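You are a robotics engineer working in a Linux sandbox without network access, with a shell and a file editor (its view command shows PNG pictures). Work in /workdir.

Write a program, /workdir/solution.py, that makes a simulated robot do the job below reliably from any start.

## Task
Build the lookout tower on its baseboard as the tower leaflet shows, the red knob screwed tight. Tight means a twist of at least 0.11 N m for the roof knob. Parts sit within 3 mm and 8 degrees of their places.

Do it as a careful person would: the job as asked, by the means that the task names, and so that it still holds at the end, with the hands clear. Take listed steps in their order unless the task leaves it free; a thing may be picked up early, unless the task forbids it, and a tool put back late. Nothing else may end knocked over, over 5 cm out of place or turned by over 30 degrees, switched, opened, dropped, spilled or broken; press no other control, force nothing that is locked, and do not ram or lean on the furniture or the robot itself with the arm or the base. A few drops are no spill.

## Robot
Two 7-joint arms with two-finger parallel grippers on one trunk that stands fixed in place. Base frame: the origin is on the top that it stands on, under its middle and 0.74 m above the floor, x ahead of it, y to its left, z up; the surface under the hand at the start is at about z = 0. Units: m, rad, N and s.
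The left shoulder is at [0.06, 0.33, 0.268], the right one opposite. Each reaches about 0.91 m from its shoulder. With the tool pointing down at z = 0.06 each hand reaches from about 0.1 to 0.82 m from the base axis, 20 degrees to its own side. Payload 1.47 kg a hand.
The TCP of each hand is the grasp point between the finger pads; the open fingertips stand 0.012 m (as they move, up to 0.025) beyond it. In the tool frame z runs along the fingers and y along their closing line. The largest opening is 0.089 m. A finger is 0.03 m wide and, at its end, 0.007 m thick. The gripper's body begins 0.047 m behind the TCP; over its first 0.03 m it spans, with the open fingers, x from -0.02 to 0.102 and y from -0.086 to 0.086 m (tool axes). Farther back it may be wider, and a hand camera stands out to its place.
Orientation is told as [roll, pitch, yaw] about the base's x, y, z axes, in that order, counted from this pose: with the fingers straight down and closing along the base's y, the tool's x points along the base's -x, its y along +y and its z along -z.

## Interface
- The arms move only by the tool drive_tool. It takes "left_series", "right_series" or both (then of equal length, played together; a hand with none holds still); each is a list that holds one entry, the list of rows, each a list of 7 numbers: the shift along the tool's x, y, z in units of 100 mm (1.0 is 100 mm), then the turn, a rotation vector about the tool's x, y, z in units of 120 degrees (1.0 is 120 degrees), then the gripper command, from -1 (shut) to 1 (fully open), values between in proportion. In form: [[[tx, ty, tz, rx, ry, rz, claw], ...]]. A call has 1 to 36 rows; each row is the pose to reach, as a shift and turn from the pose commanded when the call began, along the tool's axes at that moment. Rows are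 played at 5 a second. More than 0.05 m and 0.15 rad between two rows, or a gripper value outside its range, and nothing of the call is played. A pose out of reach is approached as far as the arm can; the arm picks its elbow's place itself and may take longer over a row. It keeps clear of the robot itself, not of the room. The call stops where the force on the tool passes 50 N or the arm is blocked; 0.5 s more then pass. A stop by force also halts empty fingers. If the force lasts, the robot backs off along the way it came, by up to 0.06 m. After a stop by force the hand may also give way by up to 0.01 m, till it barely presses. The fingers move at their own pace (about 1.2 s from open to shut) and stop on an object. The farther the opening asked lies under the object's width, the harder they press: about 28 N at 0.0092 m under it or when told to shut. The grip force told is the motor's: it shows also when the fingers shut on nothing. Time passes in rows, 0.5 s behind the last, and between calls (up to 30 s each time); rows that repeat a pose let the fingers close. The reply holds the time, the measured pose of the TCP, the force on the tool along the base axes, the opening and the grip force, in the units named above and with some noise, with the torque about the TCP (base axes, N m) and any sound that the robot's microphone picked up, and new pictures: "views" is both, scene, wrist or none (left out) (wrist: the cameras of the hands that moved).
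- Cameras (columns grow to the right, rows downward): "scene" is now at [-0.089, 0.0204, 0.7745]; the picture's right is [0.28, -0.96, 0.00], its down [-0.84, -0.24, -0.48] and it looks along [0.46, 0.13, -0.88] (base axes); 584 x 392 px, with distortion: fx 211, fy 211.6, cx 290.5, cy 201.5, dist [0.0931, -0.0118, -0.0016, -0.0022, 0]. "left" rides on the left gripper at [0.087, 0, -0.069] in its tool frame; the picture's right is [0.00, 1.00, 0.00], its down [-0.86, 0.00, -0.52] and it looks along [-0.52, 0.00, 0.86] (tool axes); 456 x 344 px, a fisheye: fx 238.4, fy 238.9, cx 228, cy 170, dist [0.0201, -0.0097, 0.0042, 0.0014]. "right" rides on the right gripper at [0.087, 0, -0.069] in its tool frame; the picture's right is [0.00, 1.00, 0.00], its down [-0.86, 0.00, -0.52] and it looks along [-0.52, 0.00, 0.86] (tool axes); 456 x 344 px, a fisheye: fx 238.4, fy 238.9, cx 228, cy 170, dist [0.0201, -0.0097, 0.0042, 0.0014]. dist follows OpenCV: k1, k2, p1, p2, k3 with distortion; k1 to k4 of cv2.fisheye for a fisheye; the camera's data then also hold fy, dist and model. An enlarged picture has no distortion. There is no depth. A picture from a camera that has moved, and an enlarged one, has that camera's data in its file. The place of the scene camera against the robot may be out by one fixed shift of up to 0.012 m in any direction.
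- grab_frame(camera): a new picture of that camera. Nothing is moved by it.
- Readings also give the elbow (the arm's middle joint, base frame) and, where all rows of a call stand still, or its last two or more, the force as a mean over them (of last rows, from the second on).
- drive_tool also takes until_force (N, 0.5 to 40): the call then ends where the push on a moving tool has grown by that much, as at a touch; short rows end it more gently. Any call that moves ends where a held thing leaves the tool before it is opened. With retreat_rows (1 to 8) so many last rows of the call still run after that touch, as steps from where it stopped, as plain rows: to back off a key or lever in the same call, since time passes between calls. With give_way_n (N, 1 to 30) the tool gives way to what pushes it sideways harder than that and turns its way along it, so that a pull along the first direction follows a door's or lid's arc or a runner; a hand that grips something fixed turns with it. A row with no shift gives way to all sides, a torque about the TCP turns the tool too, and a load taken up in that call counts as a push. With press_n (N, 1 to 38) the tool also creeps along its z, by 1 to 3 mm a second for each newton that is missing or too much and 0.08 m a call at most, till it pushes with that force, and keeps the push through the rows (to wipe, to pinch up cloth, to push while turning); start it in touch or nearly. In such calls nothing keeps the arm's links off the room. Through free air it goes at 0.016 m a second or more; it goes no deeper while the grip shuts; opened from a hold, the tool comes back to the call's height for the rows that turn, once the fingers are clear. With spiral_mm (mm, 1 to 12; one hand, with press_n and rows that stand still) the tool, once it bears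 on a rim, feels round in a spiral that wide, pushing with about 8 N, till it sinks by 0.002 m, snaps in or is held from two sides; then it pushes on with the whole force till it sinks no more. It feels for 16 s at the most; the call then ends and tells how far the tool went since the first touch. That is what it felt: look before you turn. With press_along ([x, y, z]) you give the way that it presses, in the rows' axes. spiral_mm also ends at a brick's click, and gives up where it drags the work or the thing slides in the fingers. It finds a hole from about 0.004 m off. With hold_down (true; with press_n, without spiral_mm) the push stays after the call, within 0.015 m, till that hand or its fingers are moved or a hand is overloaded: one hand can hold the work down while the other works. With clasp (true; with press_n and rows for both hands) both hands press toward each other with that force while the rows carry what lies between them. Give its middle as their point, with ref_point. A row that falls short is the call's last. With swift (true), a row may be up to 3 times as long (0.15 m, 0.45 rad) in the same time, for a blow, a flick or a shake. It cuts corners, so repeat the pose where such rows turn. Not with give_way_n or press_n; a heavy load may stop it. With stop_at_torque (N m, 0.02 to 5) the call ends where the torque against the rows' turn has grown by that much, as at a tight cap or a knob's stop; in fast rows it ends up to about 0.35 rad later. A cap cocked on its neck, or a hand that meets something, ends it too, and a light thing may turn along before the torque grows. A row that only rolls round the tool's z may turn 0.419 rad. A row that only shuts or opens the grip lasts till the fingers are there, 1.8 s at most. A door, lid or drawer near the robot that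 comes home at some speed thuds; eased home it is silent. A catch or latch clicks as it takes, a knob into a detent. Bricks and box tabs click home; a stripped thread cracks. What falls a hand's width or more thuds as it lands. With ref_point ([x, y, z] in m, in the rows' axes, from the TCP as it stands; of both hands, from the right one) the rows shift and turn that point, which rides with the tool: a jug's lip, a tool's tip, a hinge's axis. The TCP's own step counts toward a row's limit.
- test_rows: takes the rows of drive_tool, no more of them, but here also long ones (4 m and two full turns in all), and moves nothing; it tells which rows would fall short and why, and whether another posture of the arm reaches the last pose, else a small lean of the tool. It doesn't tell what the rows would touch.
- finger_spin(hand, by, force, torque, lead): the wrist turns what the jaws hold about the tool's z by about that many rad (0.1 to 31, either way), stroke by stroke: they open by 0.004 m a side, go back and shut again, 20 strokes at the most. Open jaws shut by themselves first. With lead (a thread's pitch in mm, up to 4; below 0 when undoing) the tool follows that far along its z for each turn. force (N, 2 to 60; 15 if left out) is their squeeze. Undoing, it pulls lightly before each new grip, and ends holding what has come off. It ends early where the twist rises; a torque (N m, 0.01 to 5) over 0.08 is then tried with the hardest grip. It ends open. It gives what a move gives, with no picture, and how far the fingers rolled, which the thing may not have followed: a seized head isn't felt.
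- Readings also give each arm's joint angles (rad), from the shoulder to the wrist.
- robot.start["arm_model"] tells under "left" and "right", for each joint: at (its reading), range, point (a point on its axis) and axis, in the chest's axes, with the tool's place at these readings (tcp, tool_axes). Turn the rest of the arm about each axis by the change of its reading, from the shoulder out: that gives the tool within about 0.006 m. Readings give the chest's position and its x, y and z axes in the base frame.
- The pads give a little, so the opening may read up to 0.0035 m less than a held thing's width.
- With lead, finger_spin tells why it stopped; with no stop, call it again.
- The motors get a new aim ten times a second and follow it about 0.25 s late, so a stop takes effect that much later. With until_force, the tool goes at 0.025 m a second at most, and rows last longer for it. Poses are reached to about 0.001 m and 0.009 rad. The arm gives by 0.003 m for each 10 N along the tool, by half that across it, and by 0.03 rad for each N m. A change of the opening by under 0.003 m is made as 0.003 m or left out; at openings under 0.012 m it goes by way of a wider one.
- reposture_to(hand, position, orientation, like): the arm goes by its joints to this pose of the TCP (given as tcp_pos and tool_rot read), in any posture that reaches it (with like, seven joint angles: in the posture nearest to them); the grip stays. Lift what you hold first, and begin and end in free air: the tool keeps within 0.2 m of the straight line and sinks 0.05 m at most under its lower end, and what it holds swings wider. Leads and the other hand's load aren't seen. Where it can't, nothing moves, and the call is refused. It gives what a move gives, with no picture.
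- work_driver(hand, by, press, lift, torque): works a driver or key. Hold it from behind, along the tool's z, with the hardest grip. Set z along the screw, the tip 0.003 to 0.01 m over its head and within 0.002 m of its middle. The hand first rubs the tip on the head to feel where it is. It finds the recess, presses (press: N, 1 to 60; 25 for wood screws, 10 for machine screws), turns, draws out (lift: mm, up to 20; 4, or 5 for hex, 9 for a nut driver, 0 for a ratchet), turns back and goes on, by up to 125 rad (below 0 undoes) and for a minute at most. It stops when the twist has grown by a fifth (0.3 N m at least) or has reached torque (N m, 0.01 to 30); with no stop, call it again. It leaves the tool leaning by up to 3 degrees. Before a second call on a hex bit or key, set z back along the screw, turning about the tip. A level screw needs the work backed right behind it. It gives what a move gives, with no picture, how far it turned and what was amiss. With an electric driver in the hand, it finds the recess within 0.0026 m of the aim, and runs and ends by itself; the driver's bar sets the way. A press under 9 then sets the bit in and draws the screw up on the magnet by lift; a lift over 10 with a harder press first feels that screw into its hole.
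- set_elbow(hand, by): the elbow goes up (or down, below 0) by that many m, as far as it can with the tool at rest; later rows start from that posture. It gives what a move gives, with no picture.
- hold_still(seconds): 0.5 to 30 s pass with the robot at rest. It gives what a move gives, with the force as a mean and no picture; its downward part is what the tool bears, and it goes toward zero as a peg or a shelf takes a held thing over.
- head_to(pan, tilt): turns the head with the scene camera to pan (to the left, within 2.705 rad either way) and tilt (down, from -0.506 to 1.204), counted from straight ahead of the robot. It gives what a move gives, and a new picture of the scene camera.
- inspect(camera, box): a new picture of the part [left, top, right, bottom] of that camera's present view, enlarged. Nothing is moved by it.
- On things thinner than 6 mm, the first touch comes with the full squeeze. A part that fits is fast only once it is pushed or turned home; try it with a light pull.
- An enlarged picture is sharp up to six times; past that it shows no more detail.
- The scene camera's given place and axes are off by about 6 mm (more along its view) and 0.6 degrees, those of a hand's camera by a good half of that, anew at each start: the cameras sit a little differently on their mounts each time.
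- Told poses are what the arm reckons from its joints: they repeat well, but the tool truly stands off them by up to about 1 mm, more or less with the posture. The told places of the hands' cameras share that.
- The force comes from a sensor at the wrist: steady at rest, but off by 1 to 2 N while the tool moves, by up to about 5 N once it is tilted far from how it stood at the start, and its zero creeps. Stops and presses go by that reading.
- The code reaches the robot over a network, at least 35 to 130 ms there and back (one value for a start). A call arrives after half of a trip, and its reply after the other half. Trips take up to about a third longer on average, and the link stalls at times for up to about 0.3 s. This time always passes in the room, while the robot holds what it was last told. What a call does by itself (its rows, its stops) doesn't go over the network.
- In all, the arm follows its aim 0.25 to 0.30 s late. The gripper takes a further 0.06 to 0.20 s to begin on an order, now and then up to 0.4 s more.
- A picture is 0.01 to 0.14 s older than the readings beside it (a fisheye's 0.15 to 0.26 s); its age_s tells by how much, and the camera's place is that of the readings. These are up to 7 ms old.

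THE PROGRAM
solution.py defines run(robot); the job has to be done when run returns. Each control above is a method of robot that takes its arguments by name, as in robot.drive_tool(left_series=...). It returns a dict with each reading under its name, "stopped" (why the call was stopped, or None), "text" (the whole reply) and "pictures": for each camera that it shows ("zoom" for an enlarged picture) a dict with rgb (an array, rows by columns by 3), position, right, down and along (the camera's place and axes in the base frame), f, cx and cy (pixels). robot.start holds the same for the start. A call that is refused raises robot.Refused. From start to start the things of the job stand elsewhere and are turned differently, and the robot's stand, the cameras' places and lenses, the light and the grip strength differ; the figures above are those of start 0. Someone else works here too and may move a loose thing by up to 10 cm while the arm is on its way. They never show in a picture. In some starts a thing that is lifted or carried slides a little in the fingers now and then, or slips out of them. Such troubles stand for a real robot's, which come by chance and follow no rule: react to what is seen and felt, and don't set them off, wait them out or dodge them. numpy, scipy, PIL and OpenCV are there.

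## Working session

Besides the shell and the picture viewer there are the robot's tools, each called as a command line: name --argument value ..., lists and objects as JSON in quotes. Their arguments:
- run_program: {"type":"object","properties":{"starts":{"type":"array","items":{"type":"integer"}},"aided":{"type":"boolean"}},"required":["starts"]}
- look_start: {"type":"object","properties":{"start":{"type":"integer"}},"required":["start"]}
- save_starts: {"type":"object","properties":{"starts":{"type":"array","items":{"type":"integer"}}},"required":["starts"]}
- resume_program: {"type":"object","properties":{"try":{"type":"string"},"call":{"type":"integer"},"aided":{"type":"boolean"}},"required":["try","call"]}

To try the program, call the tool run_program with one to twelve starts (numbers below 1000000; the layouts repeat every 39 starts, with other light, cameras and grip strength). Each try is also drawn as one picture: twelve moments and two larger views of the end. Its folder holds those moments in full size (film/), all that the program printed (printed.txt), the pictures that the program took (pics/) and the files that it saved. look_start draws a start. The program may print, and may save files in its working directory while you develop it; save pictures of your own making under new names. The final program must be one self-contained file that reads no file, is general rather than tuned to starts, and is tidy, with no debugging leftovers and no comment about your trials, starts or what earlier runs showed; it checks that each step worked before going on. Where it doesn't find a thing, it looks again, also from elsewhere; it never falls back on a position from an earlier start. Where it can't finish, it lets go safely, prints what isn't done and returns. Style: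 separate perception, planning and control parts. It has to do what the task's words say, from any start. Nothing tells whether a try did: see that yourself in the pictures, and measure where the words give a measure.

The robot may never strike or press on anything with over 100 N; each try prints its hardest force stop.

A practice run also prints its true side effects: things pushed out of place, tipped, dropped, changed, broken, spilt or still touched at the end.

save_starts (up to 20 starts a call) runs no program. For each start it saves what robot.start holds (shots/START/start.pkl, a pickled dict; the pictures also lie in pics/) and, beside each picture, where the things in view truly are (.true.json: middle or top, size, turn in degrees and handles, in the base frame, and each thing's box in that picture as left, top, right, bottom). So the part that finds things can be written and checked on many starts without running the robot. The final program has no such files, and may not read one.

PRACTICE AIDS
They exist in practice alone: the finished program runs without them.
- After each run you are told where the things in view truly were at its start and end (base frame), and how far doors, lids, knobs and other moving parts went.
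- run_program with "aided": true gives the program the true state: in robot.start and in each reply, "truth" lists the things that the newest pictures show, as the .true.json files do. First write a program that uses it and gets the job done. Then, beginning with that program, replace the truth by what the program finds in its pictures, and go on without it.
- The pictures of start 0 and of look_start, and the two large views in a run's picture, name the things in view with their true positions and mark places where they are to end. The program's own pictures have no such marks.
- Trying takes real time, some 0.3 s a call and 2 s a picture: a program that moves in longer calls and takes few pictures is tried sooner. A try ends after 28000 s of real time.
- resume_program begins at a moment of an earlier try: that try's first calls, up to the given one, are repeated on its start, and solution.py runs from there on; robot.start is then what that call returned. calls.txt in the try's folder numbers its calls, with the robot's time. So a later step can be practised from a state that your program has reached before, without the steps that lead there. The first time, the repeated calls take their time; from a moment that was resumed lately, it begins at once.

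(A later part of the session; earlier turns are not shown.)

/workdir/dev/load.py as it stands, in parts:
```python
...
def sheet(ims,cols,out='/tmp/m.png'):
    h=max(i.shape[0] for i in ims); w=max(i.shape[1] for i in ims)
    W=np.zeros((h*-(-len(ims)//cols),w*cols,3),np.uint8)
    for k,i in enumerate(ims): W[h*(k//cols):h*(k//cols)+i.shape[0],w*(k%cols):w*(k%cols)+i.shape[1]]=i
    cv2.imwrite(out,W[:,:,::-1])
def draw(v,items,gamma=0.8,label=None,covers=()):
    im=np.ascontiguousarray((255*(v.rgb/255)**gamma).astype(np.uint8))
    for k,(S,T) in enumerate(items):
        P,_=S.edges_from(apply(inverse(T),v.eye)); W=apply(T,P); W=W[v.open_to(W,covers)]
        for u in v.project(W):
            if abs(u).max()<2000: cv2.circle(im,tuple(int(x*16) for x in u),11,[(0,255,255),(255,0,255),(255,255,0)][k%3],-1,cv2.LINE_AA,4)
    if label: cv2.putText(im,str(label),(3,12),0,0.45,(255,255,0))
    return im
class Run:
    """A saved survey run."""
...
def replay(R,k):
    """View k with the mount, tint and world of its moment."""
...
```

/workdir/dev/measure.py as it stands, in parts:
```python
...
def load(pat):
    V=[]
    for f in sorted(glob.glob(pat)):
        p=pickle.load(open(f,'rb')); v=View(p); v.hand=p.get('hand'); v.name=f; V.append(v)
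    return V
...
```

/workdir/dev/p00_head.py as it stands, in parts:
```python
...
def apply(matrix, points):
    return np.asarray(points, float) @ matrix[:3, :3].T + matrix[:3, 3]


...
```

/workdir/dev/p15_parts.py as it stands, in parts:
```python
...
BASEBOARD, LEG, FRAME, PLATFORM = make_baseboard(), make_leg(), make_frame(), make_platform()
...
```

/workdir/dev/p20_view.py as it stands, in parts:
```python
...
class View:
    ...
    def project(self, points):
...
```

```bash
cd /workdir/dev; cat p70_job.py
```

```text
# ======================================================================================
# The job
# ======================================================================================

class Scout:
    """Takes the hands' cameras round to keep the picture of the table true."""

    ZONES = {'right': 0.92, 'left': 0.28}
    MIDDLE = 0.6

    def __init__(self, world, hands):
        self.world, self.hands, self.stock = world, hands, Stocktaker(world)

    def _zone(self, back):
        return np.array([0.3, self.world.wall - back, 0.02])

    def views_of(self, point, radius, distance, slants, count, earlier=(), aim=None):
        """Pictures of a place by the hand on its side, and by the other one if that does not get enough."""
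        views = []
        for hand in sorted(self.hands.values(), key=lambda hand: np.linalg.norm(hand.tool[:2, 3] - point[:2])):
            if len(views) < count and not hand.load:
                views += hand.look_around(point, radius, distance, slants, count - len(views), [*earlier, *views], aim)
        return views

    def _calibrate(self, hand):
        """Finds the baseboard with one hand's camera and learns from it how that camera sits."""
        middle, wide = self._zone(self.MIDDLE), []
        for _ in range(4):
            wide += hand.look_around(middle, 0.24, 0.4, (0.3,), 1, wide)
            if not (wide and learn_table_tint(wide[-1])):
                continue
            sureness, place = search(BASEBOARD, wide[-1:], self.stock.spots(middle, 0.22) * [1, 1, 0])
            if sureness > FAIR:
                close = hand.look_around(apply(place, BASEBOARD.shape.middle), 0.13, 0.3, (0.2, 0.45, 0.7), 4, wide[-1:])
                sureness, place = self.stock.calibrate(hand.device, place, wide[-1:] + close)
                note('calibrated', hand.side, round(sureness, 2), place[:3, 3], np.degrees(yaw_of(place)))
                if sureness > SURE:
                    return yawed([*place[:2, 3], 0], yaw_of(place)), wide[-1:]
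        raise Trouble('the baseboard is not to be seen')

    def survey(self):
        """Finds the baseboard, the furniture and the parts."""
        views = []
        for side, back in self.ZONES.items():
            place, wide = self._calibrate(self.hands[side])
            views += wide + self.hands[side].look_around(self._zone(back), 0.27, 0.42, (0.3, 0.5), 4)
        self.world.tower = Tower(Thing(BASEBOARD, place))
        self.world.parts.append(self.world.tower.baseboard)
        self.stock.find_furniture(views)
        self.stock.take_stock(views, self.stock.spots())
        self.hunt()

    def hunt(self):
        """Looks all over the table, from ever new sides, while parts are missing."""
        earlier = collections.defaultdict(list)
        for slants, back in itertools.product(((0.2, 0.45), (0.35, 0.7)), (self.MIDDLE, *self.ZONES.values())):
            if self.stock.missing:
                note('hunt', [part.name for part in self.stock.missing])
                views = self.views_of(self._zone(back), 0.3, 0.42, slants, 4, earlier[back])
                earlier[back] += views
                self.stock.take_stock(views, self.stock.spots(self._zone(back), 0.36))

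    def review(self, point):
        """Looks afresh at the loose parts near a point, and finds those that have gone from there."""
        point = np.array([*point[:2], 0.02])
        views = self.views_of(point, 0.19, 0.33, (0.25, 0.55), 3)
        self.stock.take_stock(views, self.stock.spots(point, 0.17))
        self.hunt()

    def examine(self, thing):
        """Measures a part from close by, and tells whether it is there."""
        views = self.views_of(thing.middle, thing.part.shape.radius + 0.025, 0.27, (0.3, 0.6), 3, aim=thing)
        thing.examined = True
        return self.stock.refine(thing, views)

    def find_tower(self):
        """Finds the tower again after it has been shifted."""
        tower = self.world.tower
        views = self.views_of(tower.place[:3, 3], 0.22, 0.4, (0.25, 0.5), 3)
        if not self.stock.follow_tower(views):
            covers = self.world.covers(tower.place[:3, 3], tower.things)
            _, place = search(BASEBOARD, views, self.stock.spots(tower.place[:3, 3], 0.14) * [1, 1, 0], covers)
            if place is not None:
                tower.move_to(yawed([*place[:2, 3], 0], yaw_of(place)))
            if not self.stock.follow_tower(views):
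                raise Trouble('the baseboard is not to be seen')

    def check_tower(self):
        """Looks at the tower from all round; parts that are not on their seats count as loose again."""
        tower = self.world.tower
        top = max(thing.middle[2] for thing in tower.things)
        centre = apply(tower.place, [0, 0, top / 2 + 0.01])
        views = self.views_of(centre, 0.11 + top / 5, 0.33, (0.6, 0.9), 3)
        if not self.stock.follow_tower(views):
            self.find_tower()
        for step in [step for step in tower.built if (self.stock.offset_from_seat(step, views) or 0.0) > TOLERANCE]:
            thing = tower.built.pop(step)
            self.world.parts.remove(thing)
            above = table_points(*(np.arange(-12, 13, 4) * MM,) * 2).reshape(-1, 1, 3) + np.outer(np.arange(0, step.slide + 0.015, 0.004), EZ)
            self.stock.find(thing.part, views, apply(tower.seat(step), above.reshape(-1, 3)))
        if self.stock.missing:
            self.review(tower.place[:3, 3])


class Fitter:
    """Takes parts up, puts them down and fits them on the tower."""

    HOVER = 5 * MM
    KNOB_LEAD = 1.5
    KNOB_TORQUE = 0.16

    def __init__(self, world):
        self.world, self.stock = world, Stocktaker(world)

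    def take(self, hand, thing, hold):
        """Grasps a loose part, looking on the way down whether it is still there, and lifts it."""
        hand.withdraw()
        hand.set_opening(hold.opening)
        hand.enter(hold)
        side_up = inverse(thing.place) @ hold.place
        for way in (hold.way[-1:], hold.way[4:][::-1]):
            hand.glide([shifted(thing.place @ side_up @ hold.grasp.tool, shift) for shift in way])
            if not self.stock.follow(thing, hand.look(thing.middle, thing.part.shape.radius + 0.02)):
                raise Trouble(f'the {thing.part.name} is not where it was')
        place = thing.place @ side_up
        hand.glide([shifted(place @ hold.grasp.tool, hold.way[4])])
        if hand.feel(place @ hold.grasp.tool, 4 * MM, 3 * MM):
            if apart(hand.tool, place @ hold.grasp.tool)[0] > 3 * MM:
                raise Trouble(f'the fingers met something over the {thing.part.name}')
            hand.through([shifted(hand.aim, EZ * 0.8 * MM)])
        hand.set_opening(0.0)
        note('width', hand.width, hold.grasp.width)
        if not hand.grips(hold.grasp):
            raise Trouble(f'the fingers missed the {thing.part.name}')
        in_tool = inverse(hand.tool) @ place
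        in_tool[1, 3] -= apply(in_tool, hold.grasp.centre)[1]
        hand.load = Load(thing, hold.grasp.as_held(in_tool))
        hand.withdraw()
        self.sight_load(hand)

    def sight_load(self, hand, radius=0.0):
        """Sees how the part lies in the fingers, and gives the view for further use."""
        shape = hand.load.thing.part.shape
        middle = apply(hand.tool @ hand.load.in_tool, shape.middle * [1, 1, 0.5])
        view = hand.look(middle, max(shape.radius + 0.015, radius))
        self.stock.follow_load(hand.load, hand.tool, view)
        return view

    def release(self, hand, place):
        hand.load.thing.place, hand.load.thing.examined, hand.load = place, False, None
        hand.set_opening(hand.visit.opening)

    def put_down(self, hand, hold):
        """Stands the part in the hand on the table."""
        hand.enter(hold)
        hand.glide([shifted(hold.place @ hand.load.grasp.tool, shift) for shift in hold.way[3:][::-1]])
        self.sight_load(hand)
        goal = hold.place @ hand.load.grasp.tool
        hand.glide([shifted(goal, hold.way[2])])
        hand.feel(shifted(goal, -EZ * 6 * MM), near=8 * MM)
        note('put down', (hand.tool[:3, 3] - goal[:3, 3]) / MM)
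        self.release(hand, hold.place)
        hand.withdraw()

    def _line_up(self, hand, step, side_up):
        """Brings the part just over its pegs or post by sight; gives the tool's pose with the part on its seat."""
        def seated():
            return self.world.tower.seat(step) @ side_up @ hand.load.grasp.tool

        for rise in (0.012, 0.0):
            hand.glide([shifted(seated(), EZ * (step.slide + self.HOVER + rise))])
            view = self.sight_load(hand, 0.075)
            if not self.stock.follow_tower([view], [(step.part.shape, hand.tool @ hand.load.in_tool, 1.5 * MM)]):
                raise Trouble('the tower is not where it was')
        hand.glide([shifted(seated(), EZ * (step.slide + self.HOVER))])
        return seated()

    def _push_on(self, hand, step, seated):
        """Lowers the part until it bears, feeling for the way where it catches; tells how far it is from home."""
        def short():
            gap = hand.tool[2, 3] - seated[2, 3] - step.thread
            note('short', step.label, round(gap / MM, 1), (hand.tool[:2, 3] - seated[:2, 3]) / MM)
            return gap

        home = shifted(seated, EZ * (step.thread - 8 * MM))
        hand.feel(home, 3 * MM if step.slide > 0.03 else 2 * MM, 10 * MM)
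        for _ in range(3):
            gap = short()
            if gap < 2 * MM:
                break
            hand.press_down(10, spiral_mm=4)
            if short() > gap - 1 * MM:
                break
        return short()

    def fit_on(self, hand, step, hold):
        """Puts the part in the hand on its seat and lets go. Tells whether it was felt to get all the way."""
        tower = self.world.tower
        side_up = inverse(tower.seat(step)) @ hold.place
        hand.enter(hold)
        way = [shift for shift in hold.way[::-1] if shift[2] > step.slide + self.HOVER + 0.012]
        hand.glide([shifted(hold.place @ hand.load.grasp.tool, shift) for shift in way])
        for _ in range(3):
            short = self._push_on(hand, step, self._line_up(hand, step, side_up))
            if short < max(step.slide - step.thread - 5 * MM, 2 * MM):
                break
            hand.glide([shifted(hand.aim, EZ * 0.012)], 12)
        else:
            raise Trouble(f'the {step.label} does not go on')
        thing = tower.built[step] = hand.load.thing
        if step.thread:
            grasp, hand.load = hand.load.grasp, None
            thing.place = tower.seat(step) @ side_up
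            self._screw_down(hand, step, grasp)
        else:
            self.release(hand, tower.seat(step) @ side_up)
        hand.withdraw()
        return abs(short) < 2 * MM

    def _screw_down(self, hand, step, grasp):
        """Turns the knob until it bears on the roof with the torque asked for."""
        for _ in range(5):
            tight = hand.spin(18.0, self.KNOB_LEAD, self.KNOB_TORQUE)
            note('spin', tight, hand.tool[:3, 3])
            if tight:
                hand.set_opening(hand.visit.opening)
                return
            seat = self.world.tower.seat(step)
            upright = turn_onto(hand.aim[:3, 2], -EZ) @ hand.aim[:3, :3]
            hand.glide([pose([*hand.aim[:2, 3], seat[2, 3] + grasp.tool[2, 3] + 1 * MM], upright)])
        self.world.tower.built.pop(step)
        raise Trouble('the knob does not get tight')


class Job:
    """Builds the tower step by step, and starts afresh from what it sees after any trouble."""

    MOVES_PER_STEP = 10

    def __init__(self, robot):
        rig = Rig(robot)
        scene = View(robot.start['pictures']['scene'], Camera())
        learn_table_tint(scene)
        self.world = World(robot.start, find_table_sides(scene))
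        self.hands = {side: Hand(rig, self.world, side) for side in SIDES}
        for hand in self.hands.values():
            hand.other = self.hands[hand.pilot.other_side]
            hand.pilot.other_joints = hand.other.joints
        self.scout, self.fitter = Scout(self.world, self.hands), Fitter(self.world)
        self.planner = Planner(self.world, {side: hand.pilot for side, hand in self.hands.items()})
        self.places_in_doubt, self.tower_in_doubt = [], False

    def _plan(self, step):
        """The next transfer; a part that lies or leans is measured from close by first."""
        for thing in self.world.loose:
            if thing.part is step.part and tilt_of(thing.place) > 0.03 and not thing.examined and not self.scout.examine(thing):
                self.places_in_doubt.append(thing.middle)
                raise Trouble(f'the {thing.part.name} is not where it was')
        for hand in self.hands.values():
            hand.pilot.other_joints = hand.other.pilot.parking
        transfer = self.planner.plan(step)
        for hand in self.hands.values():
            hand.pilot.other_joints = hand.other.joints
        if transfer is None:
            self.places_in_doubt += [thing.middle for thing in self.world.loose if thing.part is step.part][:1]
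            raise Trouble(f'no way to take the {step.part.name}')
        note('transfer', step.label, describe(transfer))
        return transfer

    def advance(self, step):
        """Makes one transfer toward this step."""
        transfer = self._plan(step)
        hand, thing, put = self.hands[transfer.side], transfer.thing, transfer.put
        self.places_in_doubt.append(thing.middle)
        self.planner.misses[thing.part, hand.side, transfer.pick.grasp] += 0.5
        self.fitter.take(hand, thing, transfer.pick)
        if thing.part.mismatch(hand.load.in_tool, inverse(put.grasp.tool)) > 6 * MM:
            put = self.planner.hold_for(hand.side, hand.load, put.place, transfer.final)
            if put is None:
                raise Trouble(f'the {thing.part.name} has shifted in the fingers')
        if transfer.final:
            self.tower_in_doubt = True
            felt = self.fitter.fit_on(hand, step, put)
            self.tower_in_doubt = not (felt and self._seems_seated(hand, step)) or not self.world.tower.steps_left
        else:
            self.fitter.put_down(hand, put)
        self.planner.misses[thing.part, hand.side, transfer.pick.grasp] -= 0.5
        self.places_in_doubt.pop()

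    def _seems_seated(self, hand, step):
        thing, stock = self.world.tower.built[step], self.scout.stock
        views = [hand.look(thing.middle, 0.11)]
        offset = stock.offset_from_seat(step, views) if stock.follow_tower(views) else None
        return offset is not None and offset < TOLERANCE

    def free_hands(self):
        """Brings both hands up and empty; a part still held is put down."""
        for hand in self.hands.values():
            load = hand.load
            if load and not hand.grips(load.grasp):
                self.world.parts.remove(load.thing)
                self.places_in_doubt.append(hand.tool[:3, 3])
                hand.load = load = None
            if hand.visit and not load:
                hand.set_opening(hand.visit.opening)
            hand.withdraw()
            if load:
                self.fitter.sight_load(hand)
                hold = self.planner.rest_for(hand.side, load, hand.joints)
                if hold is None:
                    raise Trouble(f'no place to put the {load.thing.part.name} down')
                self.fitter.put_down(hand, hold)

    def clear_doubts(self):
        self.free_hands()
        if self.tower_in_doubt:
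            self.scout.check_tower()
            self.tower_in_doubt = False
        while self.places_in_doubt:
            self.scout.review(self.places_in_doubt[-1])
            self.places_in_doubt.pop()

    def build(self):
        self.scout.survey()
        tower, moves = self.world.tower, collections.Counter()
        while tower.steps_left or self.tower_in_doubt:
            step = (tower.steps_left or STEPS[-1:])[0]
            moves[step] += 1
            if moves[step] > self.MOVES_PER_STEP:
                raise Trouble(f'the {step.label} could not be fitted')
            try:
                self.clear_doubts()
                if tower.steps_left:
                    self.advance(tower.steps_left[0])
            except Trouble as trouble:
                print(f'{step.label}: {trouble}')
                note('TROUBLE', step.label, trouble)

    def finish(self):
        """Lets go of everything, takes the hands away and says what is not done."""
        for action in (self.free_hands, *(hand.park for hand in self.hands.values())):
            try:
                action()
            except Trouble as trouble:
                print(f'While clearing the hands: {trouble}')
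        left = self.world.tower.steps_left if self.world.tower else STEPS
        print('Not done: ' + ', '.join(step.label for step in left) if left else 'The tower is built.')


def run(robot):
    job = Job(robot)
    try:
        job.build()
    except Trouble as trouble:
        print(f'Giving up: {trouble}')
    job.finish()
```

```bash
cd /workdir; ls runs/013_start8 | grep -v '^v' ; grep -n '^#' runs/013_start8/log.txt | cut -c1-170 | head -120
```

```text
calls.txt
film
film.png
log.txt
pics
printed.txt
solution.py
start.pkl
13:#16 calibrated right 0.89 [0.28,0.06,-0.] -60.77
34:#44 calibrated left 0.9 [0.28,0.06,-0.] -60.63
43:#56 transfer leg 1 leg at [0.226 0.479 0.066] tilt 0 left 15deg/42/0.1>15deg/42/0.0
50:#61 follow leg [0.25,-0.31,0.] 0.86
53:#64 follow leg [-0.28,-0.53,0.] 0.84
60:#67 width 0.0137 0.014
63:#70 load 0.92 0.92 [0.79,0.82,0.31] [-0.06,-1.38,0.01]
70:#75 load 0.87 0.87 [-0.07,-0.36,-0.17] [-0.02,-0.03,0.01]
71:#75 tower [0.16,0.26,0.] -0.08113 0.91
74:#78 load 0.88 0.88 [-0.02,-0.18,-0.12] [-0.02,0.07,0.01]
75:#78 tower [0.03,-0.05,0.] 0.04231 0.92
82:#81 short leg 1 11.8 [-0.15,-0.34]
84:#82 short leg 1 -2.8 [-1.75,4.06]
85:#82 short leg 1 -2.8 [-1.75,4.06]
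86:#82 short leg 1 -2.8 [-1.75,4.06]
97:#93 tower [-2.86,2.72,-0.05] 1.334 0.88
98:#93 seat leg 1 [-0.13,0.1,0.18] 0.1 0.87
99:#93 transfer leg 2 leg at [0.213 0.419 0.066] tilt 0 left 15deg/42/0.4>15deg/42/0.0
106:#98 follow leg [0.31,-0.31,0.] 0.79
109:#101 follow leg [-0.54,-0.57,0.] 0.82
116:#104 width 0.0141 0.014
119:#107 load 0.91 0.91 [0.66,0.1,0.14] [0.09,-0.44,-0.02]
126:#112 load 0.92 0.92 [0.72,-0.04,0.21] [-0.,-0.96,-0.]
127:#112 tower [0.14,0.29,0.] -0.08113 0.93
130:#115 load 0.91 0.91 [-0.01,0.08,-0.12] [-0.02,0.03,0.01]
131:#115 tower [-0.05,-0.11,0.] -0.05226 0.92
136:#117 short leg 2 -0.9 [-0.17,-0.22]
137:#117 short leg 2 -0.9 [-0.17,-0.22]
142:#121 tower [0.01,0.43,-0.01] 0.2351 0.88
143:#121 seat leg 2 [-0.1,0.27,-0.58] 0.3 0.88
144:#121 transfer leg 3 leg at [0.2   0.358 0.066] tilt 0 left 30deg/42/0.2>30deg/42/0.1
151:#126 follow leg [0.7,-0.21,0.] 0.85
154:#129 follow leg [-1.42,-0.24,0.01] 0.82
161:#132 width 0.0141 0.014
164:#135 load 0.95 0.95 [0.86,0.35,0.32] [0.11,-1.34,-0.06]
171:#140 load 0.93 0.93 [0.5,-0.13,-0.08] [0.04,-0.22,-0.02]
172:#140 tower [0.11,-0.02,0.01] -0.2153 0.88
175:#143 load 0.94 0.94 [-0.03,0.04,-0.17] [-0.02,-0.1,0.01]
176:#143 tower [0.03,-0.14,0.01] -3.598e-05 0.89
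183:#146 short leg 3 12.5 [-0.28,0.21]
185:#147 short leg 3 -2 [-2.78,-2.09]
186:#147 short leg 3 -2 [-2.78,-2.09]
187:#147 short leg 3 -2 [-2.78,-2.09]
198:#158 tower [-2.43,0.36,-0.06] 0.5125 0.87
199:#158 seat leg 1 [-0.18,-0.08,-0.29] 0.2 0.88
200:#158 seat leg 2 [-0.11,0.16,-0.19] 0.1 0.86
201:#158 seat leg 3 [-0.03,0.07,-0.43] 0.2 0.87
202:#158 transfer leg 4 leg at [0.186 0.297 0.066] tilt 0 left 30deg/42/0.3>30deg/42/0.1
209:#163 follow leg [0.72,-0.06,-0.] 0.85
212:#166 follow leg [-1.45,0.16,0.] 0.82
219:#169 width 0.0141 0.014
222:#172 load 0.93 0.93 [0.73,0.07,0.52] [0.05,-1.32,-0.03]
229:#177 load 0.93 0.93 [-0.15,0.25,0.17] [-0.06,-0.04,0.03]
230:#177 tower [0.31,0.12,0.01] -0.02674 0.86
233:#180 load 0.93 0.93 [0.12,-0.36,0.05] [0.01,0.2,-0.01]
234:#180 tower [-0.02,0.08,0.02] 0.02505 0.85
241:#183 short leg 4 12.4 [0.84,-0.06]
243:#184 short leg 4 -2.4 [-2.86,-1.46]
244:#184 short leg 4 -2.4 [-2.86,-1.46]
245:#184 short leg 4 -2.4 [-2.86,-1.46]
256:#195 tower [-0.81,0.4,-0.] 0.4471 0.87
257:#195 seat leg 1 [-0.,-0.09,0.23] 0.1 0.88
258:#195 seat leg 2 [0.06,0.28,0.24] 0 0.87
259:#195 seat leg 3 [0.01,0.16,0.53] 0.2 0.88
260:#195 seat leg 4 [-0.01,-0.1,0.] 0.1 0.87
261:#195 transfer brace frame brace frame at [0.353 0.407 0.023] tilt 0 left 0deg/52/0.1>0deg/52/0.0
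268:#200 follow brace frame [0.37,-0.45,0.01] 0.88
271:#203 follow brace frame [0.8,0.1,0.02] 0.84
278:#206 width 0.0239 0.024
281:#209 load 0.91 0.91 [-0.06,0.03,-0.33] [0.08,-0.03,-0.12]
288:#214 load 0.89 0.89 [0.17,0.18,4.06] [-0.38,-0.67,-0.04]
289:#214 tower [0.77,0.22,-0.01] 0.08597 0.85
292:#217 load 0.9 0.9 [0.03,0.18,0.15] [0.09,0.05,0.]
293:#217 tower [-0.23,0.19,-0.01] 0.0449 0.83
298:#219 short brace frame 1.2 [0.63,-0.18]
299:#219 short brace frame 1.2 [0.63,-0.18]
304:#223 tower [0.24,-0.14,0.] -0.04419 0.83
305:#223 seat brace frame [0.13,-0.37,0.7] 0.3 0.91
306:#223 transfer platform platform at [ 0.211 -0.15   0.061] tilt 0 left 0deg/40/0.3>0deg/40/0.0
313:#228 follow platform [-0.81,0.15,0.01] 0.87
316:#231 follow platform [-0.53,0.16,0.01] 0.87
323:#234 width 0.012 0.0115
326:#237 load 0.96 0.96 [-0.37,0.15,-1.11] [-0.05,0.06,0.07]
333:#242 load 0.96 0.96 [0.38,0.02,0.15] [0.04,0.06,0.01]
334:#242 tower [-0.37,-0.25,-0.] -0.06803 0.85
337:#245 load 0.96 0.96 [-0.19,-0.04,0.28] [0.06,-0.01,-0.01]
338:#245 tower [0.22,0.02,-0.] 0.02586 0.85
343:#247 short platform 0.9 [0.9,-0.56]
344:#247 short platform 0.9 [0.9,-0.56]
349:#251 tower [0.08,-0.12,0.02] -0.08747 0.83
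350:#251 seat platform [-0.12,-0.12,0.98] 0.2 0.91
351:#251 transfer lookout room lookout room at [ 0.394 -0.281  0.031] tilt 0 right 0deg/84/0.0>0deg/84/0.3
360:#257 follow lookout room [0.42,0.7,-0.01] 0.9
363:#260 follow lookout room [0.6,0.21,0.02] 0.85
370:#263 width 0.0561 0.056
373:#264 TROUBLE lookout room the lookout room slipped out of the fingers
384:#275 hunt ['knob']
393:#287 hunt ['knob']
408:#308 transfer lookout room lookout room at [ 0.395 -0.28   0.031] tilt 0 right 0deg/84/0.0>0deg/84/0.3
415:#313 follow lookout room [0.2,0.73,-0.] 0.9
418:#316 follow lookout room [0.67,0.18,0.02] 0.84
425:#319 width 0.0561 0.056
428:#322 load 0.86 0.86 [-0.35,0.02,-0.54] [0.01,-0.06,0.2]
435:#327 load 0.87 0.87 [0.82,-0.07,6.26] [0.09,-1.66,0.05]
436:#327 tower [0.92,-0.61,0.] -0.114 0.77
439:#330 load 0.89 0.89 [-0.26,0.03,0.87] [0.08,0.03,0.02]
440:#330 tower [-0.06,0.08,0.] 0.01778 0.88
445:#332 short lookout room 0.6 [-0.12,-0.21]
446:#332 short lookout room 0.6 [-0.12,-0.21]
451:#336 tower [-0.15,0.3,0.02] -0.0752 0.85
452:#336 seat lookout room [-0.19,0.16,0.54] 0.3 0.93
453:#336 transfer roof roof at [ 0.434 -0.177  0.027] tilt 0 right 0deg/56/0.0>0deg/56/0.0
460:#341 follow roof [-1.25,0.13,0.02] 0.81
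463:#344 follow roof [-0.04,0.84,0.03] 0.76
470:#347 width 0.0279 0.028
473:#350 load 0.79 0.79 [0.31,0.04,-1.37] [-0.01,0.28,0.05]
480:#355 load 0.89 0.89 [0.16,-0.24,-0.02] [0.07,-0.12,-0.07]
481:#355 tower [0.1,-0.11,0.] 0.152 0.77
484:#358 load 0.89 0.89 [-0.03,0.23,0.02] [0.08,-0.04,-0.03]
485:#358 tower [-0.04,0.02,0.] -0.05154 0.76
```

```bash
cd /workdir; sed -n 43,98p runs/013_start8/log.txt | cut -c1-330
```

```text
#56 transfer leg 1 leg at [0.226 0.479 0.066] tilt 0 left 15deg/42/0.1>15deg/42/0.0
    .57 t=113.2 drive l n=1  p=[0.2443, 0.2497, 0.3239] r=[0.0, -0.047, 1.049] F=[0.6, 0.0, 0.4] T=[0.01, 0.09, 0.01] w=0.0416 
        err [-0.1,-0.12,-0.12] [-0.15,0.09,0.1]
    .58 t=116.0 repos l n=0  p=[0.2271, 0.4808, 0.2759] r=[0.004, -0.259, -2.367] F=[1.0, 0.0, 0.3] T=[0.01, 0.13, -0.03] w=0.0416 
        err [-0.12,0.44,0.18] [-0.05,-0.27,-0.07]
    .59 t=116.8 drive l n=1 {'until_force': 7} p=[0.2272, 0.4804, 0.2759] r=[0.004, -0.26, -2.365] F=[1.0, 0.1, 0.3] T=[0.0, 0.13, -0.03] w=0.0416 
        err [-0.02,0.04,0.18] [-0.09,-0.23,0.05]
#61 follow leg [0.25,-0.31,0.] 0.86
    .62 t=124.8 drive l n=12 {'until_force': 7} p=[0.2273, 0.4801, 0.1278] r=[0.004, -0.26, -2.365] F=[0.8, 0.1, 0.8] T=[-0.01, 0.09, -0.02] w=0.0416 
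        err [-0.17,0.05,0.07] [-0.09,-0.23,0.05]
#64 follow leg [-0.28,-0.53,0.] 0.84
    .65 t=126.9 drive l n=1 {'until_force': 7} p=[0.2271, 0.4799, 0.1276] r=[0.004, -0.26, -2.365] F=[1.1, 0.1, 0.4] T=[-0.01, 0.15, -0.03] w=0.0416 
        err [-0.1,0.39,-0.13] [-0.1,-0.23,0.01]
    .66 t=129.3 drive l n=9 {'until_force': 4.5} p=[0.227, 0.4791, 0.0957] r=[0.004, -0.26, -2.365] F=[0.7, -0.1, 0.8] T=[0.04, 0.09, -0.03] w=0.0416 
        err [-0.2,-0.41,-0.03] [-0.1,-0.23,0.01]
    .67 t=131.0 drive l n=1  p=[0.227, 0.4791, 0.0956] r=[0.004, -0.26, -2.365] F=[0.6, -0.1, 0.8] T=[0.04, 0.09, -0.03] w=0.0137 
        err [-0.2,-0.41,-0.13] [-0.1,-0.23,0.01]
#67 width 0.0137 0.014
    .68 t=138.8 drive l n=14 {'until_force': 15} p=[0.2268, 0.4795, 0.2757] r=[-0.001, -0.265, -2.365] F=[0.5, -0.3, 0.0] T=[0.04, 0.07, -0.02] w=0.0137 
        err [-0.4,-0.01,-0.02] [-0.1,0.16,-0.07]
#70 load 0.92 0.92 [0.79,0.82,0.31] [-0.06,-1.38,0.01]
    .71 t=142.9 repos l n=0  p=[0.2404, 0.0771, 0.2882] r=[0.0, -0.26, 0.513] F=[1.2, 0.1, 0.5] T=[0.0, 0.19, 0.03] w=0.0137 
        err [-0.21,-0.06,-0.03] [-0.05,0.09,0.02]
    .72 t=149.7 drive l n=11 {'until_force': 7} p=[0.2422, 0.0773, 0.1401] r=[0.0, -0.235, 0.513] F=[0.7, 0.1, 0.8] T=[-0.03, 0.14, 0.02] w=0.0137 
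        err [0.06,0.25,-0.51] [-0.17,-0.04,0.01]
    .73 t=150.5 drive l n=1 {'until_force': 7} p=[0.2421, 0.0775, 0.1392] r=[0.0, -0.235, 0.513] F=[0.3, 0.2, 0.3] T=[-0.03, 0.07, 0.01] w=0.0137 
        err [-0.04,0.45,-0.41] [-0.17,-0.04,0.01]
#75 load 0.87 0.87 [-0.07,-0.36,-0.17] [-0.02,-0.03,0.01]
#75 tower [0.16,0.26,0.] -0.08113 0.91
    .76 t=152.9 drive l n=1 {'until_force': 7} p=[0.242, 0.0778, 0.127] r=[0.0, -0.234, 0.513] F=[0.7, 0.0, 0.2] T=[0.0, 0.13, 0.02] w=0.0137 
        err [-0.13,0.14,-0.43] [-0.17,0.,0.09]
#78 load 0.88 0.88 [-0.02,-0.18,-0.12] [-0.02,0.07,0.01]
#78 tower [0.03,-0.05,0.] 0.04231 0.92
    .79 t=155.1 drive l n=1 {'until_force': 7} p=[0.242, 0.0778, 0.1272] r=[0.0, -0.234, 0.513] F=[0.7, 0.0, 0.3] T=[-0.01, 0.12, 0.02] w=0.0137 
        err [-0.05,0.06,-0.11] [-0.18,0.08,0.05]
    .80 t=156.9 drive l n=14 {'until_force': 4.5} p=[0.2427, 0.0781, 0.1204] r=[0.0, -0.235, 0.513] F=[0.6, 0.6, 0.7] T=[0.03, 0.02, 0.01] w=0.0137 stopped in row 6 (left hand): the force on the tool changed by as much as was asked; the commanded pose now lies on the row's line, as far along as the tool got
        err [0.65,0.36,20.09] [-0.15,0.03,0.05]
    .81 t=158.1 drive l n=11 {'until_force': 4.5} p=[0.2419, 0.0774, 0.1201] r=[0.0, -0.234, 0.513] F=[0.3, 0.1, -0.1] T=[0.0, 0.06, 0.01] w=0.0137 stopped in row 3 (left hand): the force on the tool changed by as much as was asked; the commanded pose now lies on the row's line, as far along as the tool got
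        err [-0.15,-0.34,19.79] [-0.18,0.08,0.05]
#81 short leg 1 11.8 [-0.15,-0.34]
    .82 t=175.9 drive l n=8 {'press_n': 10, 'press_along': [0.23187035491168678, 6.938893903907228e-18, 0.9727466980222179], 'spiral_mm': 4} p=[0.2403, 0.0818, 0.1055] r=[-0.007, -0.232, 0.485] F=[-1.2, -3.0, 8.8] T=[-0.09, 0.23, 0.02] w=0.0137 the left tool went since the first touch: [-0.0018, 0.0042, -0.0022]
#82 short leg 1 -2.8 [-1.75,4.06]
#82 short leg 1 -2.8 [-1.75,4.06]
#82 short leg 1 -2.8 [-1.75,4.06]
    .83 t=177.8 drive l n=1  p=[0.2403, 0.0818, 0.1055] r=[-0.007, -0.232, 0.485] F=[0.8, -0.3, -0.1] T=[0.05, 0.12, 0.03] w=0.0416 
        err [0.,0.,0.] [0.,0.,0.]
    .84 t=185.8 drive l n=15 {'until_force': 15} p=[0.24, 0.0833, 0.2808] r=[0.0, -0.236, 0.483] F=[0.5, -0.3, 0.2] T=[0.05, 0.08, 0.02] w=0.0416 
        err [-0.3,1.5,-4.7] [0.45,-0.02,-0.02]
    .85 t=187.5 repos l n=0  p=[0.2336, -0.0213, 0.2667] r=[0.004, -0.152, 1.051] F=[0.6, 0.2, 0.5] T=[-0.04, 0.1, 0.02] w=0.0416 
        err [0.32,-0.53,0.19] [0.21,0.14,0.25]
    .88 t=191.0 repos l n=0  p=[0.3629, 0.0264, 0.2664] r=[-0.004, -0.15, 2.794] F=[0.6, -0.1, -0.1] T=[0.0, 0.09, 0.01] w=0.0416 
        err [-0.02,-0.01,-0.12] [0.21,-0.08,0.05]
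    .91 t=193.9 repos l n=0  p=[0.3529, 0.1878, 0.2302] r=[0.002, -0.454, -2.089] F=[0.5, -0.5, 0.3] T=[0.09, 0.06, -0.05] w=0.0416 
        err [-0.47,0.55,-0.01] [-0.25,0.02,0.36]
#93 tower [-2.86,2.72,-0.05] 1.334 0.88
#93 seat leg 1 [-0.13,0.1,0.18] 0.1 0.87
```

```bash
cd /workdir/dev; cat > /tmp/a.py <<'E'
exec(open('/workdir/dev/load.py').read())
R=Run('/workdir/runs/013_start8')
for k,r in enumerate(R.recs[:60]): print(k,r['side'],round(r['t']),r['load'] and r['load'][0],np.round(r['tool'][:3,3],3),round(r['radius'],3), r['pic']['rgb'].shape, round(r['pic']['f']))
E
python3 /tmp/a.py
```

```text
0 right 6 None [0.27  0.015 0.333] 0.24 (456, 456, 3) 309
1 right 11 None [0.361 0.076 0.208] 0.13 (456, 456, 3) 430
2 right 15 None [ 0.314 -0.028  0.208] 0.13 (456, 456, 3) 434
3 right 19 None [0.253 0.09  0.219] 0.13 (456, 456, 3) 478
4 right 23 None [0.248 0.052 0.243] 0.13 (456, 456, 3) 431
5 right 28 None [ 0.355 -0.198  0.324] 0.27 (456, 456, 3) 300
6 right 32 None [ 0.319 -0.403  0.324] 0.27 (456, 456, 3) 299
7 right 37 None [ 0.197 -0.181  0.31 ] 0.27 (456, 456, 3) 259
8 right 42 None [ 0.436 -0.364  0.311] 0.27 (456, 456, 3) 260
9 left 47 None [0.329 0.015 0.333] 0.24 (456, 456, 3) 309
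10 left 53 None [0.239 0.139 0.208] 0.13 (456, 456, 3) 436
11 left 56 None [ 0.27  -0.03   0.208] 0.13 (456, 456, 3) 435
12 left 60 None [0.314 0.22  0.248] 0.13 (456, 456, 3) 568
13 left 64 None [0.274 0.032 0.242] 0.13 (456, 456, 3) 434
14 left 70 None [0.386 0.274 0.324] 0.27 (456, 456, 3) 302
15 left 74 None [0.244 0.442 0.324] 0.27 (456, 456, 3) 299
16 left 77 None [0.385 0.418 0.325] 0.27 (456, 456, 3) 301
17 left 82 None [0.244 0.25  0.324] 0.27 (456, 456, 3) 300
18 left 118 None [0.227 0.48  0.276] 0.078 (456, 456, 3) 654
19 left 126 None [0.227 0.48  0.128] 0.078 (456, 456, 3) 402
20 left 140 leg [0.227 0.48  0.276] 0.073 (456, 456, 3) 428
21 left 152 leg [0.242 0.077 0.139] 0.075 (456, 456, 3) 420
22 left 154 leg [0.242 0.078 0.127] 0.075 (456, 456, 3) 420
23 left 189 None [ 0.233 -0.021  0.267] 0.126 (456, 456, 3) 563
24 left 192 None [0.363 0.026 0.266] 0.126 (456, 456, 3) 563
25 left 195 None [0.353 0.187 0.23 ] 0.126 (456, 456, 3) 562
26 left 201 None [0.214 0.419 0.276] 0.078 (456, 456, 3) 650
27 left 209 None [0.215 0.419 0.128] 0.078 (456, 456, 3) 403
28 left 223 leg [0.214 0.418 0.276] 0.073 (456, 456, 3) 428
29 left 235 leg [0.276 0.019 0.139] 0.075 (456, 456, 3) 417
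30 left 238 leg [0.276 0.018 0.128] 0.075 (456, 456, 3) 418
31 left 252 None [0.276 0.019 0.288] 0.11 (456, 456, 3) 478
32 left 259 None [0.203 0.359 0.316] 0.078 (456, 456, 3) 668
33 left 269 None [0.204 0.358 0.127] 0.078 (456, 456, 3) 357
34 left 284 leg [0.202 0.358 0.314] 0.073 (456, 456, 3) 383
35 left 296 leg [0.338 0.058 0.139] 0.075 (456, 456, 3) 376
36 left 298 leg [0.338 0.058 0.127] 0.075 (456, 456, 3) 375
37 left 320 None [0.32  0.138 0.267] 0.126 (456, 456, 3) 567
38 left 324 None [0.344 0.003 0.266] 0.126 (456, 456, 3) 562
39 left 328 None [ 0.228 -0.051  0.256] 0.126 (456, 456, 3) 517
40 left 334 None [0.189 0.296 0.396] 0.078 (456, 456, 3) 803
41 left 347 None [0.19  0.297 0.127] 0.078 (456, 456, 3) 357
42 left 366 leg [0.188 0.297 0.395] 0.073 (456, 456, 3) 385
43 left 377 leg [0.3   0.12  0.139] 0.075 (456, 456, 3) 376
44 left 379 leg [0.3   0.12  0.127] 0.075 (456, 456, 3) 376
45 left 402 None [0.349 0.191 0.23 ] 0.126 (456, 456, 3) 563
46 left 405 None [0.359 0.031 0.267] 0.126 (456, 456, 3) 563
47 left 409 None [ 0.229 -0.017  0.266] 0.126 (456, 456, 3) 562
48 left 418 None [0.362 0.443 0.224] 0.089 (456, 456, 3) 653
49 left 426 None [0.362 0.443 0.076] 0.089 (456, 456, 3) 317
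50 left 440 brace frame [0.363 0.443 0.224] 0.084 (456, 456, 3) 252
51 left 450 brace frame [0.267 0.101 0.179] 0.084 (456, 456, 3) 251
52 left 454 brace frame [0.268 0.101 0.171] 0.084 (456, 456, 3) 262
53 left 469 None [0.267 0.101 0.225] 0.11 (456, 456, 3) 431
54 left 476 None [ 0.212 -0.15   0.256] 0.114 (456, 456, 3) 494
55 left 484 None [ 0.21  -0.15   0.108] 0.114 (456, 456, 3) 236
56 left 498 platform [ 0.21  -0.15   0.256] 0.109 (456, 456, 3) 238
57 left 507 platform [0.287 0.069 0.219] 0.109 (456, 456, 3) 238
58 left 509 platform [0.286 0.069 0.208] 0.109 (456, 456, 3) 238
59 left 519 None [0.286 0.069 0.263] 0.11 (456, 456, 3) 331
```

```bash
cd /workdir/dev; cat > /tmp/a.py <<'E'
exec(open('/workdir/dev/load.py').read())
R=Run('/workdir/runs/013_start8')
ims=[]
for k in (22,30,36):
    r,v=replay(R,k)
    P=r['tool']@r['load'][1]
    base=[t for t in R.world.parts if t.part is BASEBOARD][0]
    u=v.project(P[:3,3]).astype(int)
    def crop(im): return cv2.resize(im[max(u[1]-110,0):u[1]+50,u[0]-70:u[0]+70],None,fx=3.2,fy=3.2,interpolation=cv2.INTER_CUBIC)
    ims.append(crop(v.rgb))
    ims.append(crop(draw(v,[(LEG.shape,P),(BASEBOARD.shape,base.place)],gamma=1)))
sheet(ims[::2]+ims[1::2],3)
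E
python3 /tmp/a.py
```

```text
(no output)
```

View /tmp/m.png

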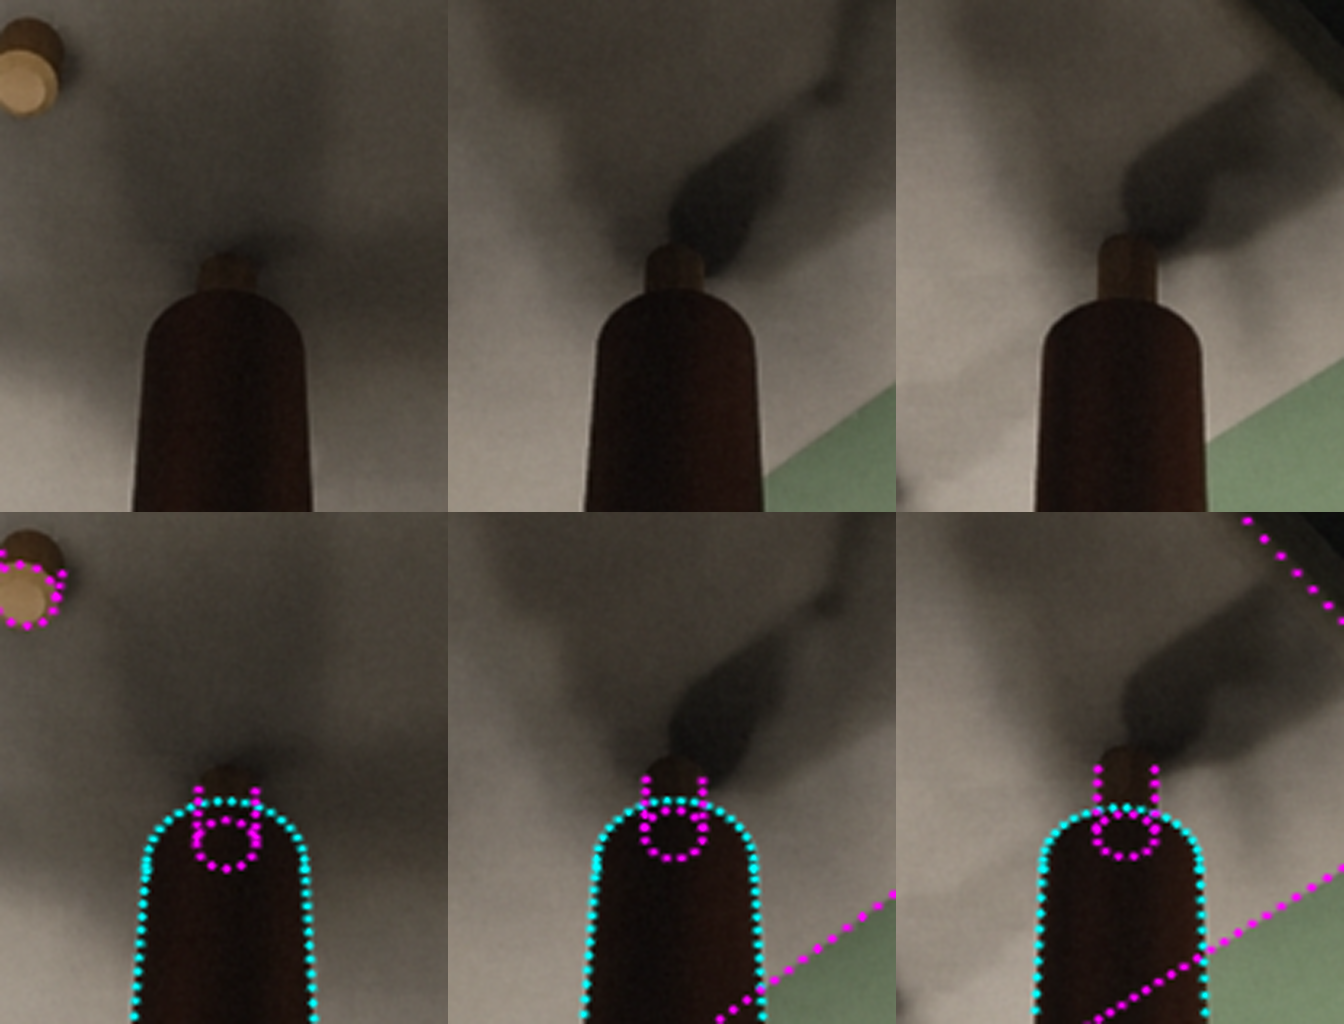

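```bash
cd /workdir; for s in 8 20 2 5; do echo == $s; grep -E 'spiral_mm|short' runs/013_start$s/log.txt | uniq | sed -E 's/\{.*\}//; s/r=\[[^]]*\]//' | cut -c1-220; done
```

```text
== 8
#81 short leg 1 11.8 [-0.15,-0.34]
    .82 t=175.9 drive l n=8  p=[0.2403, 0.0818, 0.1055]  F=[-1.2, -3.0, 8.8] T=[-0.09, 0.23, 0.02] w=0.0137 the left tool went since the first touch: [-0.0018, 0.0042, -0.0022]
#82 short leg 1 -2.8 [-1.75,4.06]
#117 short leg 2 -0.9 [-0.17,-0.22]
#146 short leg 3 12.5 [-0.28,0.21]
    .147 t=308.6 drive l n=8  p=[0.3355, 0.0552, 0.1062]  F=[0.5, 0.4, 0.9] T=[0.05, 0.07, -0.04] w=0.0137 the left tool went since the first touch: [-0.0026, -0.0015, -0.015] / stopped in row 8 (left hand): it sank and 
#147 short leg 3 -2 [-2.78,-2.09]
#183 short leg 4 12.4 [0.84,-0.06]
    .184 t=389.9 drive l n=8  p=[0.2973, 0.119, 0.1059]  F=[1.1, -0.1, 1.3] T=[0.13, 0.16, -0.1] w=0.0141 the left tool went since the first touch: [-0.0031, -0.0011, -0.0148] / stopped in row 8 (left hand): it sank and 
#184 short leg 4 -2.4 [-2.86,-1.46]
#219 short brace frame 1.2 [0.63,-0.18]
#247 short platform 0.9 [0.9,-0.56]
#332 short lookout room 0.6 [-0.12,-0.21]
#360 short roof 1.8 [0.08,0.16]
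== 20
#81 short leg 1 -0.7 [0.08,-0.03]
#110 short leg 2 -0.5 [0.34,0.2]
#139 short leg 3 11.5 [0.96,-0.53]
    .140 t=295.9 drive l n=8  p=[0.2382, 0.0984, 0.1052]  F=[0.7, 5.3, 8.6] T=[0.3, -0.03, 0.01] w=0.0137 the left tool went since the first touch: [-0.0003, 0.0034, -0.0019]
#140 short leg 3 -3.1 [0.26,3.07]
#176 short leg 4 13.2 [0.35,-0.82]
    .177 t=369.4 drive l n=8  p=[0.1988, 0.0392, 0.1064]  F=[-0.1, 0.5, 1.4] T=[-0.05, 0.02, 0.02] w=0.0137 the left tool went since the first touch: [0.0004, 0.0022, -0.0144] / stopped in row 8 (left hand): it sank and 
#177 short leg 4 -1.3 [0.85,1.18]
#205 short brace frame 1.4 [0.58,0.58]
#235 short platform 0.7 [-0.03,0.03]
#263 short lookout room 0.4 [-0.1,0.12]
#325 short roof 1.3 [0.42,-0.38]
#385 short knob -0.2 [0.02,0.85]
#420 short ladder 0.7 [0.54,-0.41]
== 2
#81 short leg 1 12.9 [-0.18,-0.46]
    .82 t=160.0 drive l n=8  p=[0.2169, -0.0572, 0.1066]  F=[-0.2, 0.4, 0.9] T=[0.0, -0.01, -0.02] w=0.0135 the left tool went since the first touch: [-0.0018, 0.0027, -0.0146] / stopped in row 8 (left hand): it sank and
#82 short leg 1 -1.7 [-1.58,0.84]
#110 short leg 2 -1.5 [0.38,-0.02]
#140 short leg 3 12.1 [0.54,-0.24]
    .141 t=281.2 drive l n=8  p=[0.2966, 0.0094, 0.1068]  F=[0.4, 1.1, 1.1] T=[-0.08, 0.02, 0.01] w=0.0135 the left tool went since the first touch: [-0.0023, -0.001, -0.0145] / stopped in row 8 (left hand): it sank and 
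#141 short leg 3 -2.6 [-1.66,-1.14]
#178 short leg 4 12.6 [0.26,0.1]
    .179 t=353.1 drive l n=8  p=[0.2259, 0.0179, 0.1063]  F=[0.5, 1.0, 1.3] T=[-0.04, 0.12, 0.02] w=0.014 the left tool went since the first touch: [-0.0025, 0.0025, -0.0147] / stopped in row 8 (left hand): it sank and b
#179 short leg 4 -2.1 [-2.14,2.2]
== 5
#81 short leg 1 13.1 [0.28,-0.6]
    .82 t=178.1 drive l n=8  p=[0.306, -0.0562, 0.1047]  F=[-6.4, 4.0, 11.3] T=[0.39, 0.16, -0.06] w=0.0135 the left tool went since the first touch: [0.0025, 0.0016, -0.0022]
#82 short leg 1 -3.2 [2.68,1.]
#119 short leg 2 12.1 [0.82,-0.33]
    .120 t=268.4 drive l n=8  p=[0.2266, -0.0502, 0.1052]  F=[-2.0, -6.6, 9.1] T=[-0.11, 0.34, 0.03] w=0.0135 the left tool went since the first touch: [-0.0033, 0.0075, -0.0022]
#120 short leg 2 -2.7 [-2.68,6.77]
#157 short leg 3 13 [0.66,-0.16]
    .158 t=343.2 drive l n=8  p=[0.2322, -0.125, 0.1073]  F=[0.6, -1.6, 1.6] T=[0.26, -0.01, -0.13] w=0.0139 the left tool went since the first touch: [0.0009, 0.0005, -0.0137] / stopped in row 8 (left hand): it sank and
#158 short leg 3 -0.9 [1.46,-0.16]
#188 short leg 4 13.4 [-0.22,-0.56]
    .189 t=411.8 drive l n=8  p=[0.3016, -0.1217, 0.1071]  F=[0.2, 0.6, 1.3] T=[-0.14, 0.07, -0.09] w=0.0135 the left tool went since the first touch: [0.0036, 0.0016, -0.0144] / stopped in row 8 (left hand): it sank and
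#189 short leg 4 -0.9 [3.28,0.74]
#217 short brace frame 1.4 [0.14,-0.2]
#259 short platform 1.1 [0.3,0.73]
#291 short lookout room 64.2 [1.48,0.35]
    .292 t=611.3 drive r n=8  p=[0.2701, -0.089, 0.2356]  F=[0.3, 0.5, -0.7] T=[-0.07, 0.01, 0.03] w=0.0561 the right tool went since the first touch: [-0.0014, -0.0009, -0.0059] / stopped in row 8 (right hand): it sank 
#292 short lookout room 58 [-0.42,-0.55]
    .293 t=617.4 drive r n=8  p=[0.2717, -0.0881, 0.1774]  F=[-0.1, 0.2, 0.4] T=[-0.04, 0.03, 0.02] w=0.0561 the right tool went since the first touch: [0.0006, 0.0001, -0.0548] / stopped in row 8 (right hand): it sank a
#293 short lookout room -0.2 [1.18,0.35]
#321 short roof 0.9 [0.25,0.65]
```

```bash
cd /workdir/dev; cat > /tmp/a.py <<'E'
exec(open('/workdir/dev/load.py').read())
R=Run('/workdir/runs/013_start8')
ims=[]
for k in (20,34):
    r,v=replay(R,k)
    r2=R.recs[k+1]
    P=r['tool']@r2['load'][1]; P0=r['tool']@r['load'][1]
    u=v.project(apply(P,[0,0,0.06])).astype(int)
    def crop(im): return cv2.resize(im[:,u[0]-75:u[0]+75],None,fx=2.2,fy=2.2,interpolation=cv2.INTER_CUBIC)
    ims.append(crop(draw(v,[],gamma=0.5)))
    ims.append(crop(draw(v,[(LEG.shape,P),(LEG.shape,P0)],gamma=0.5)))
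sheet(ims,4)
E
python3 /tmp/a.py
```

```text
(no output)
```

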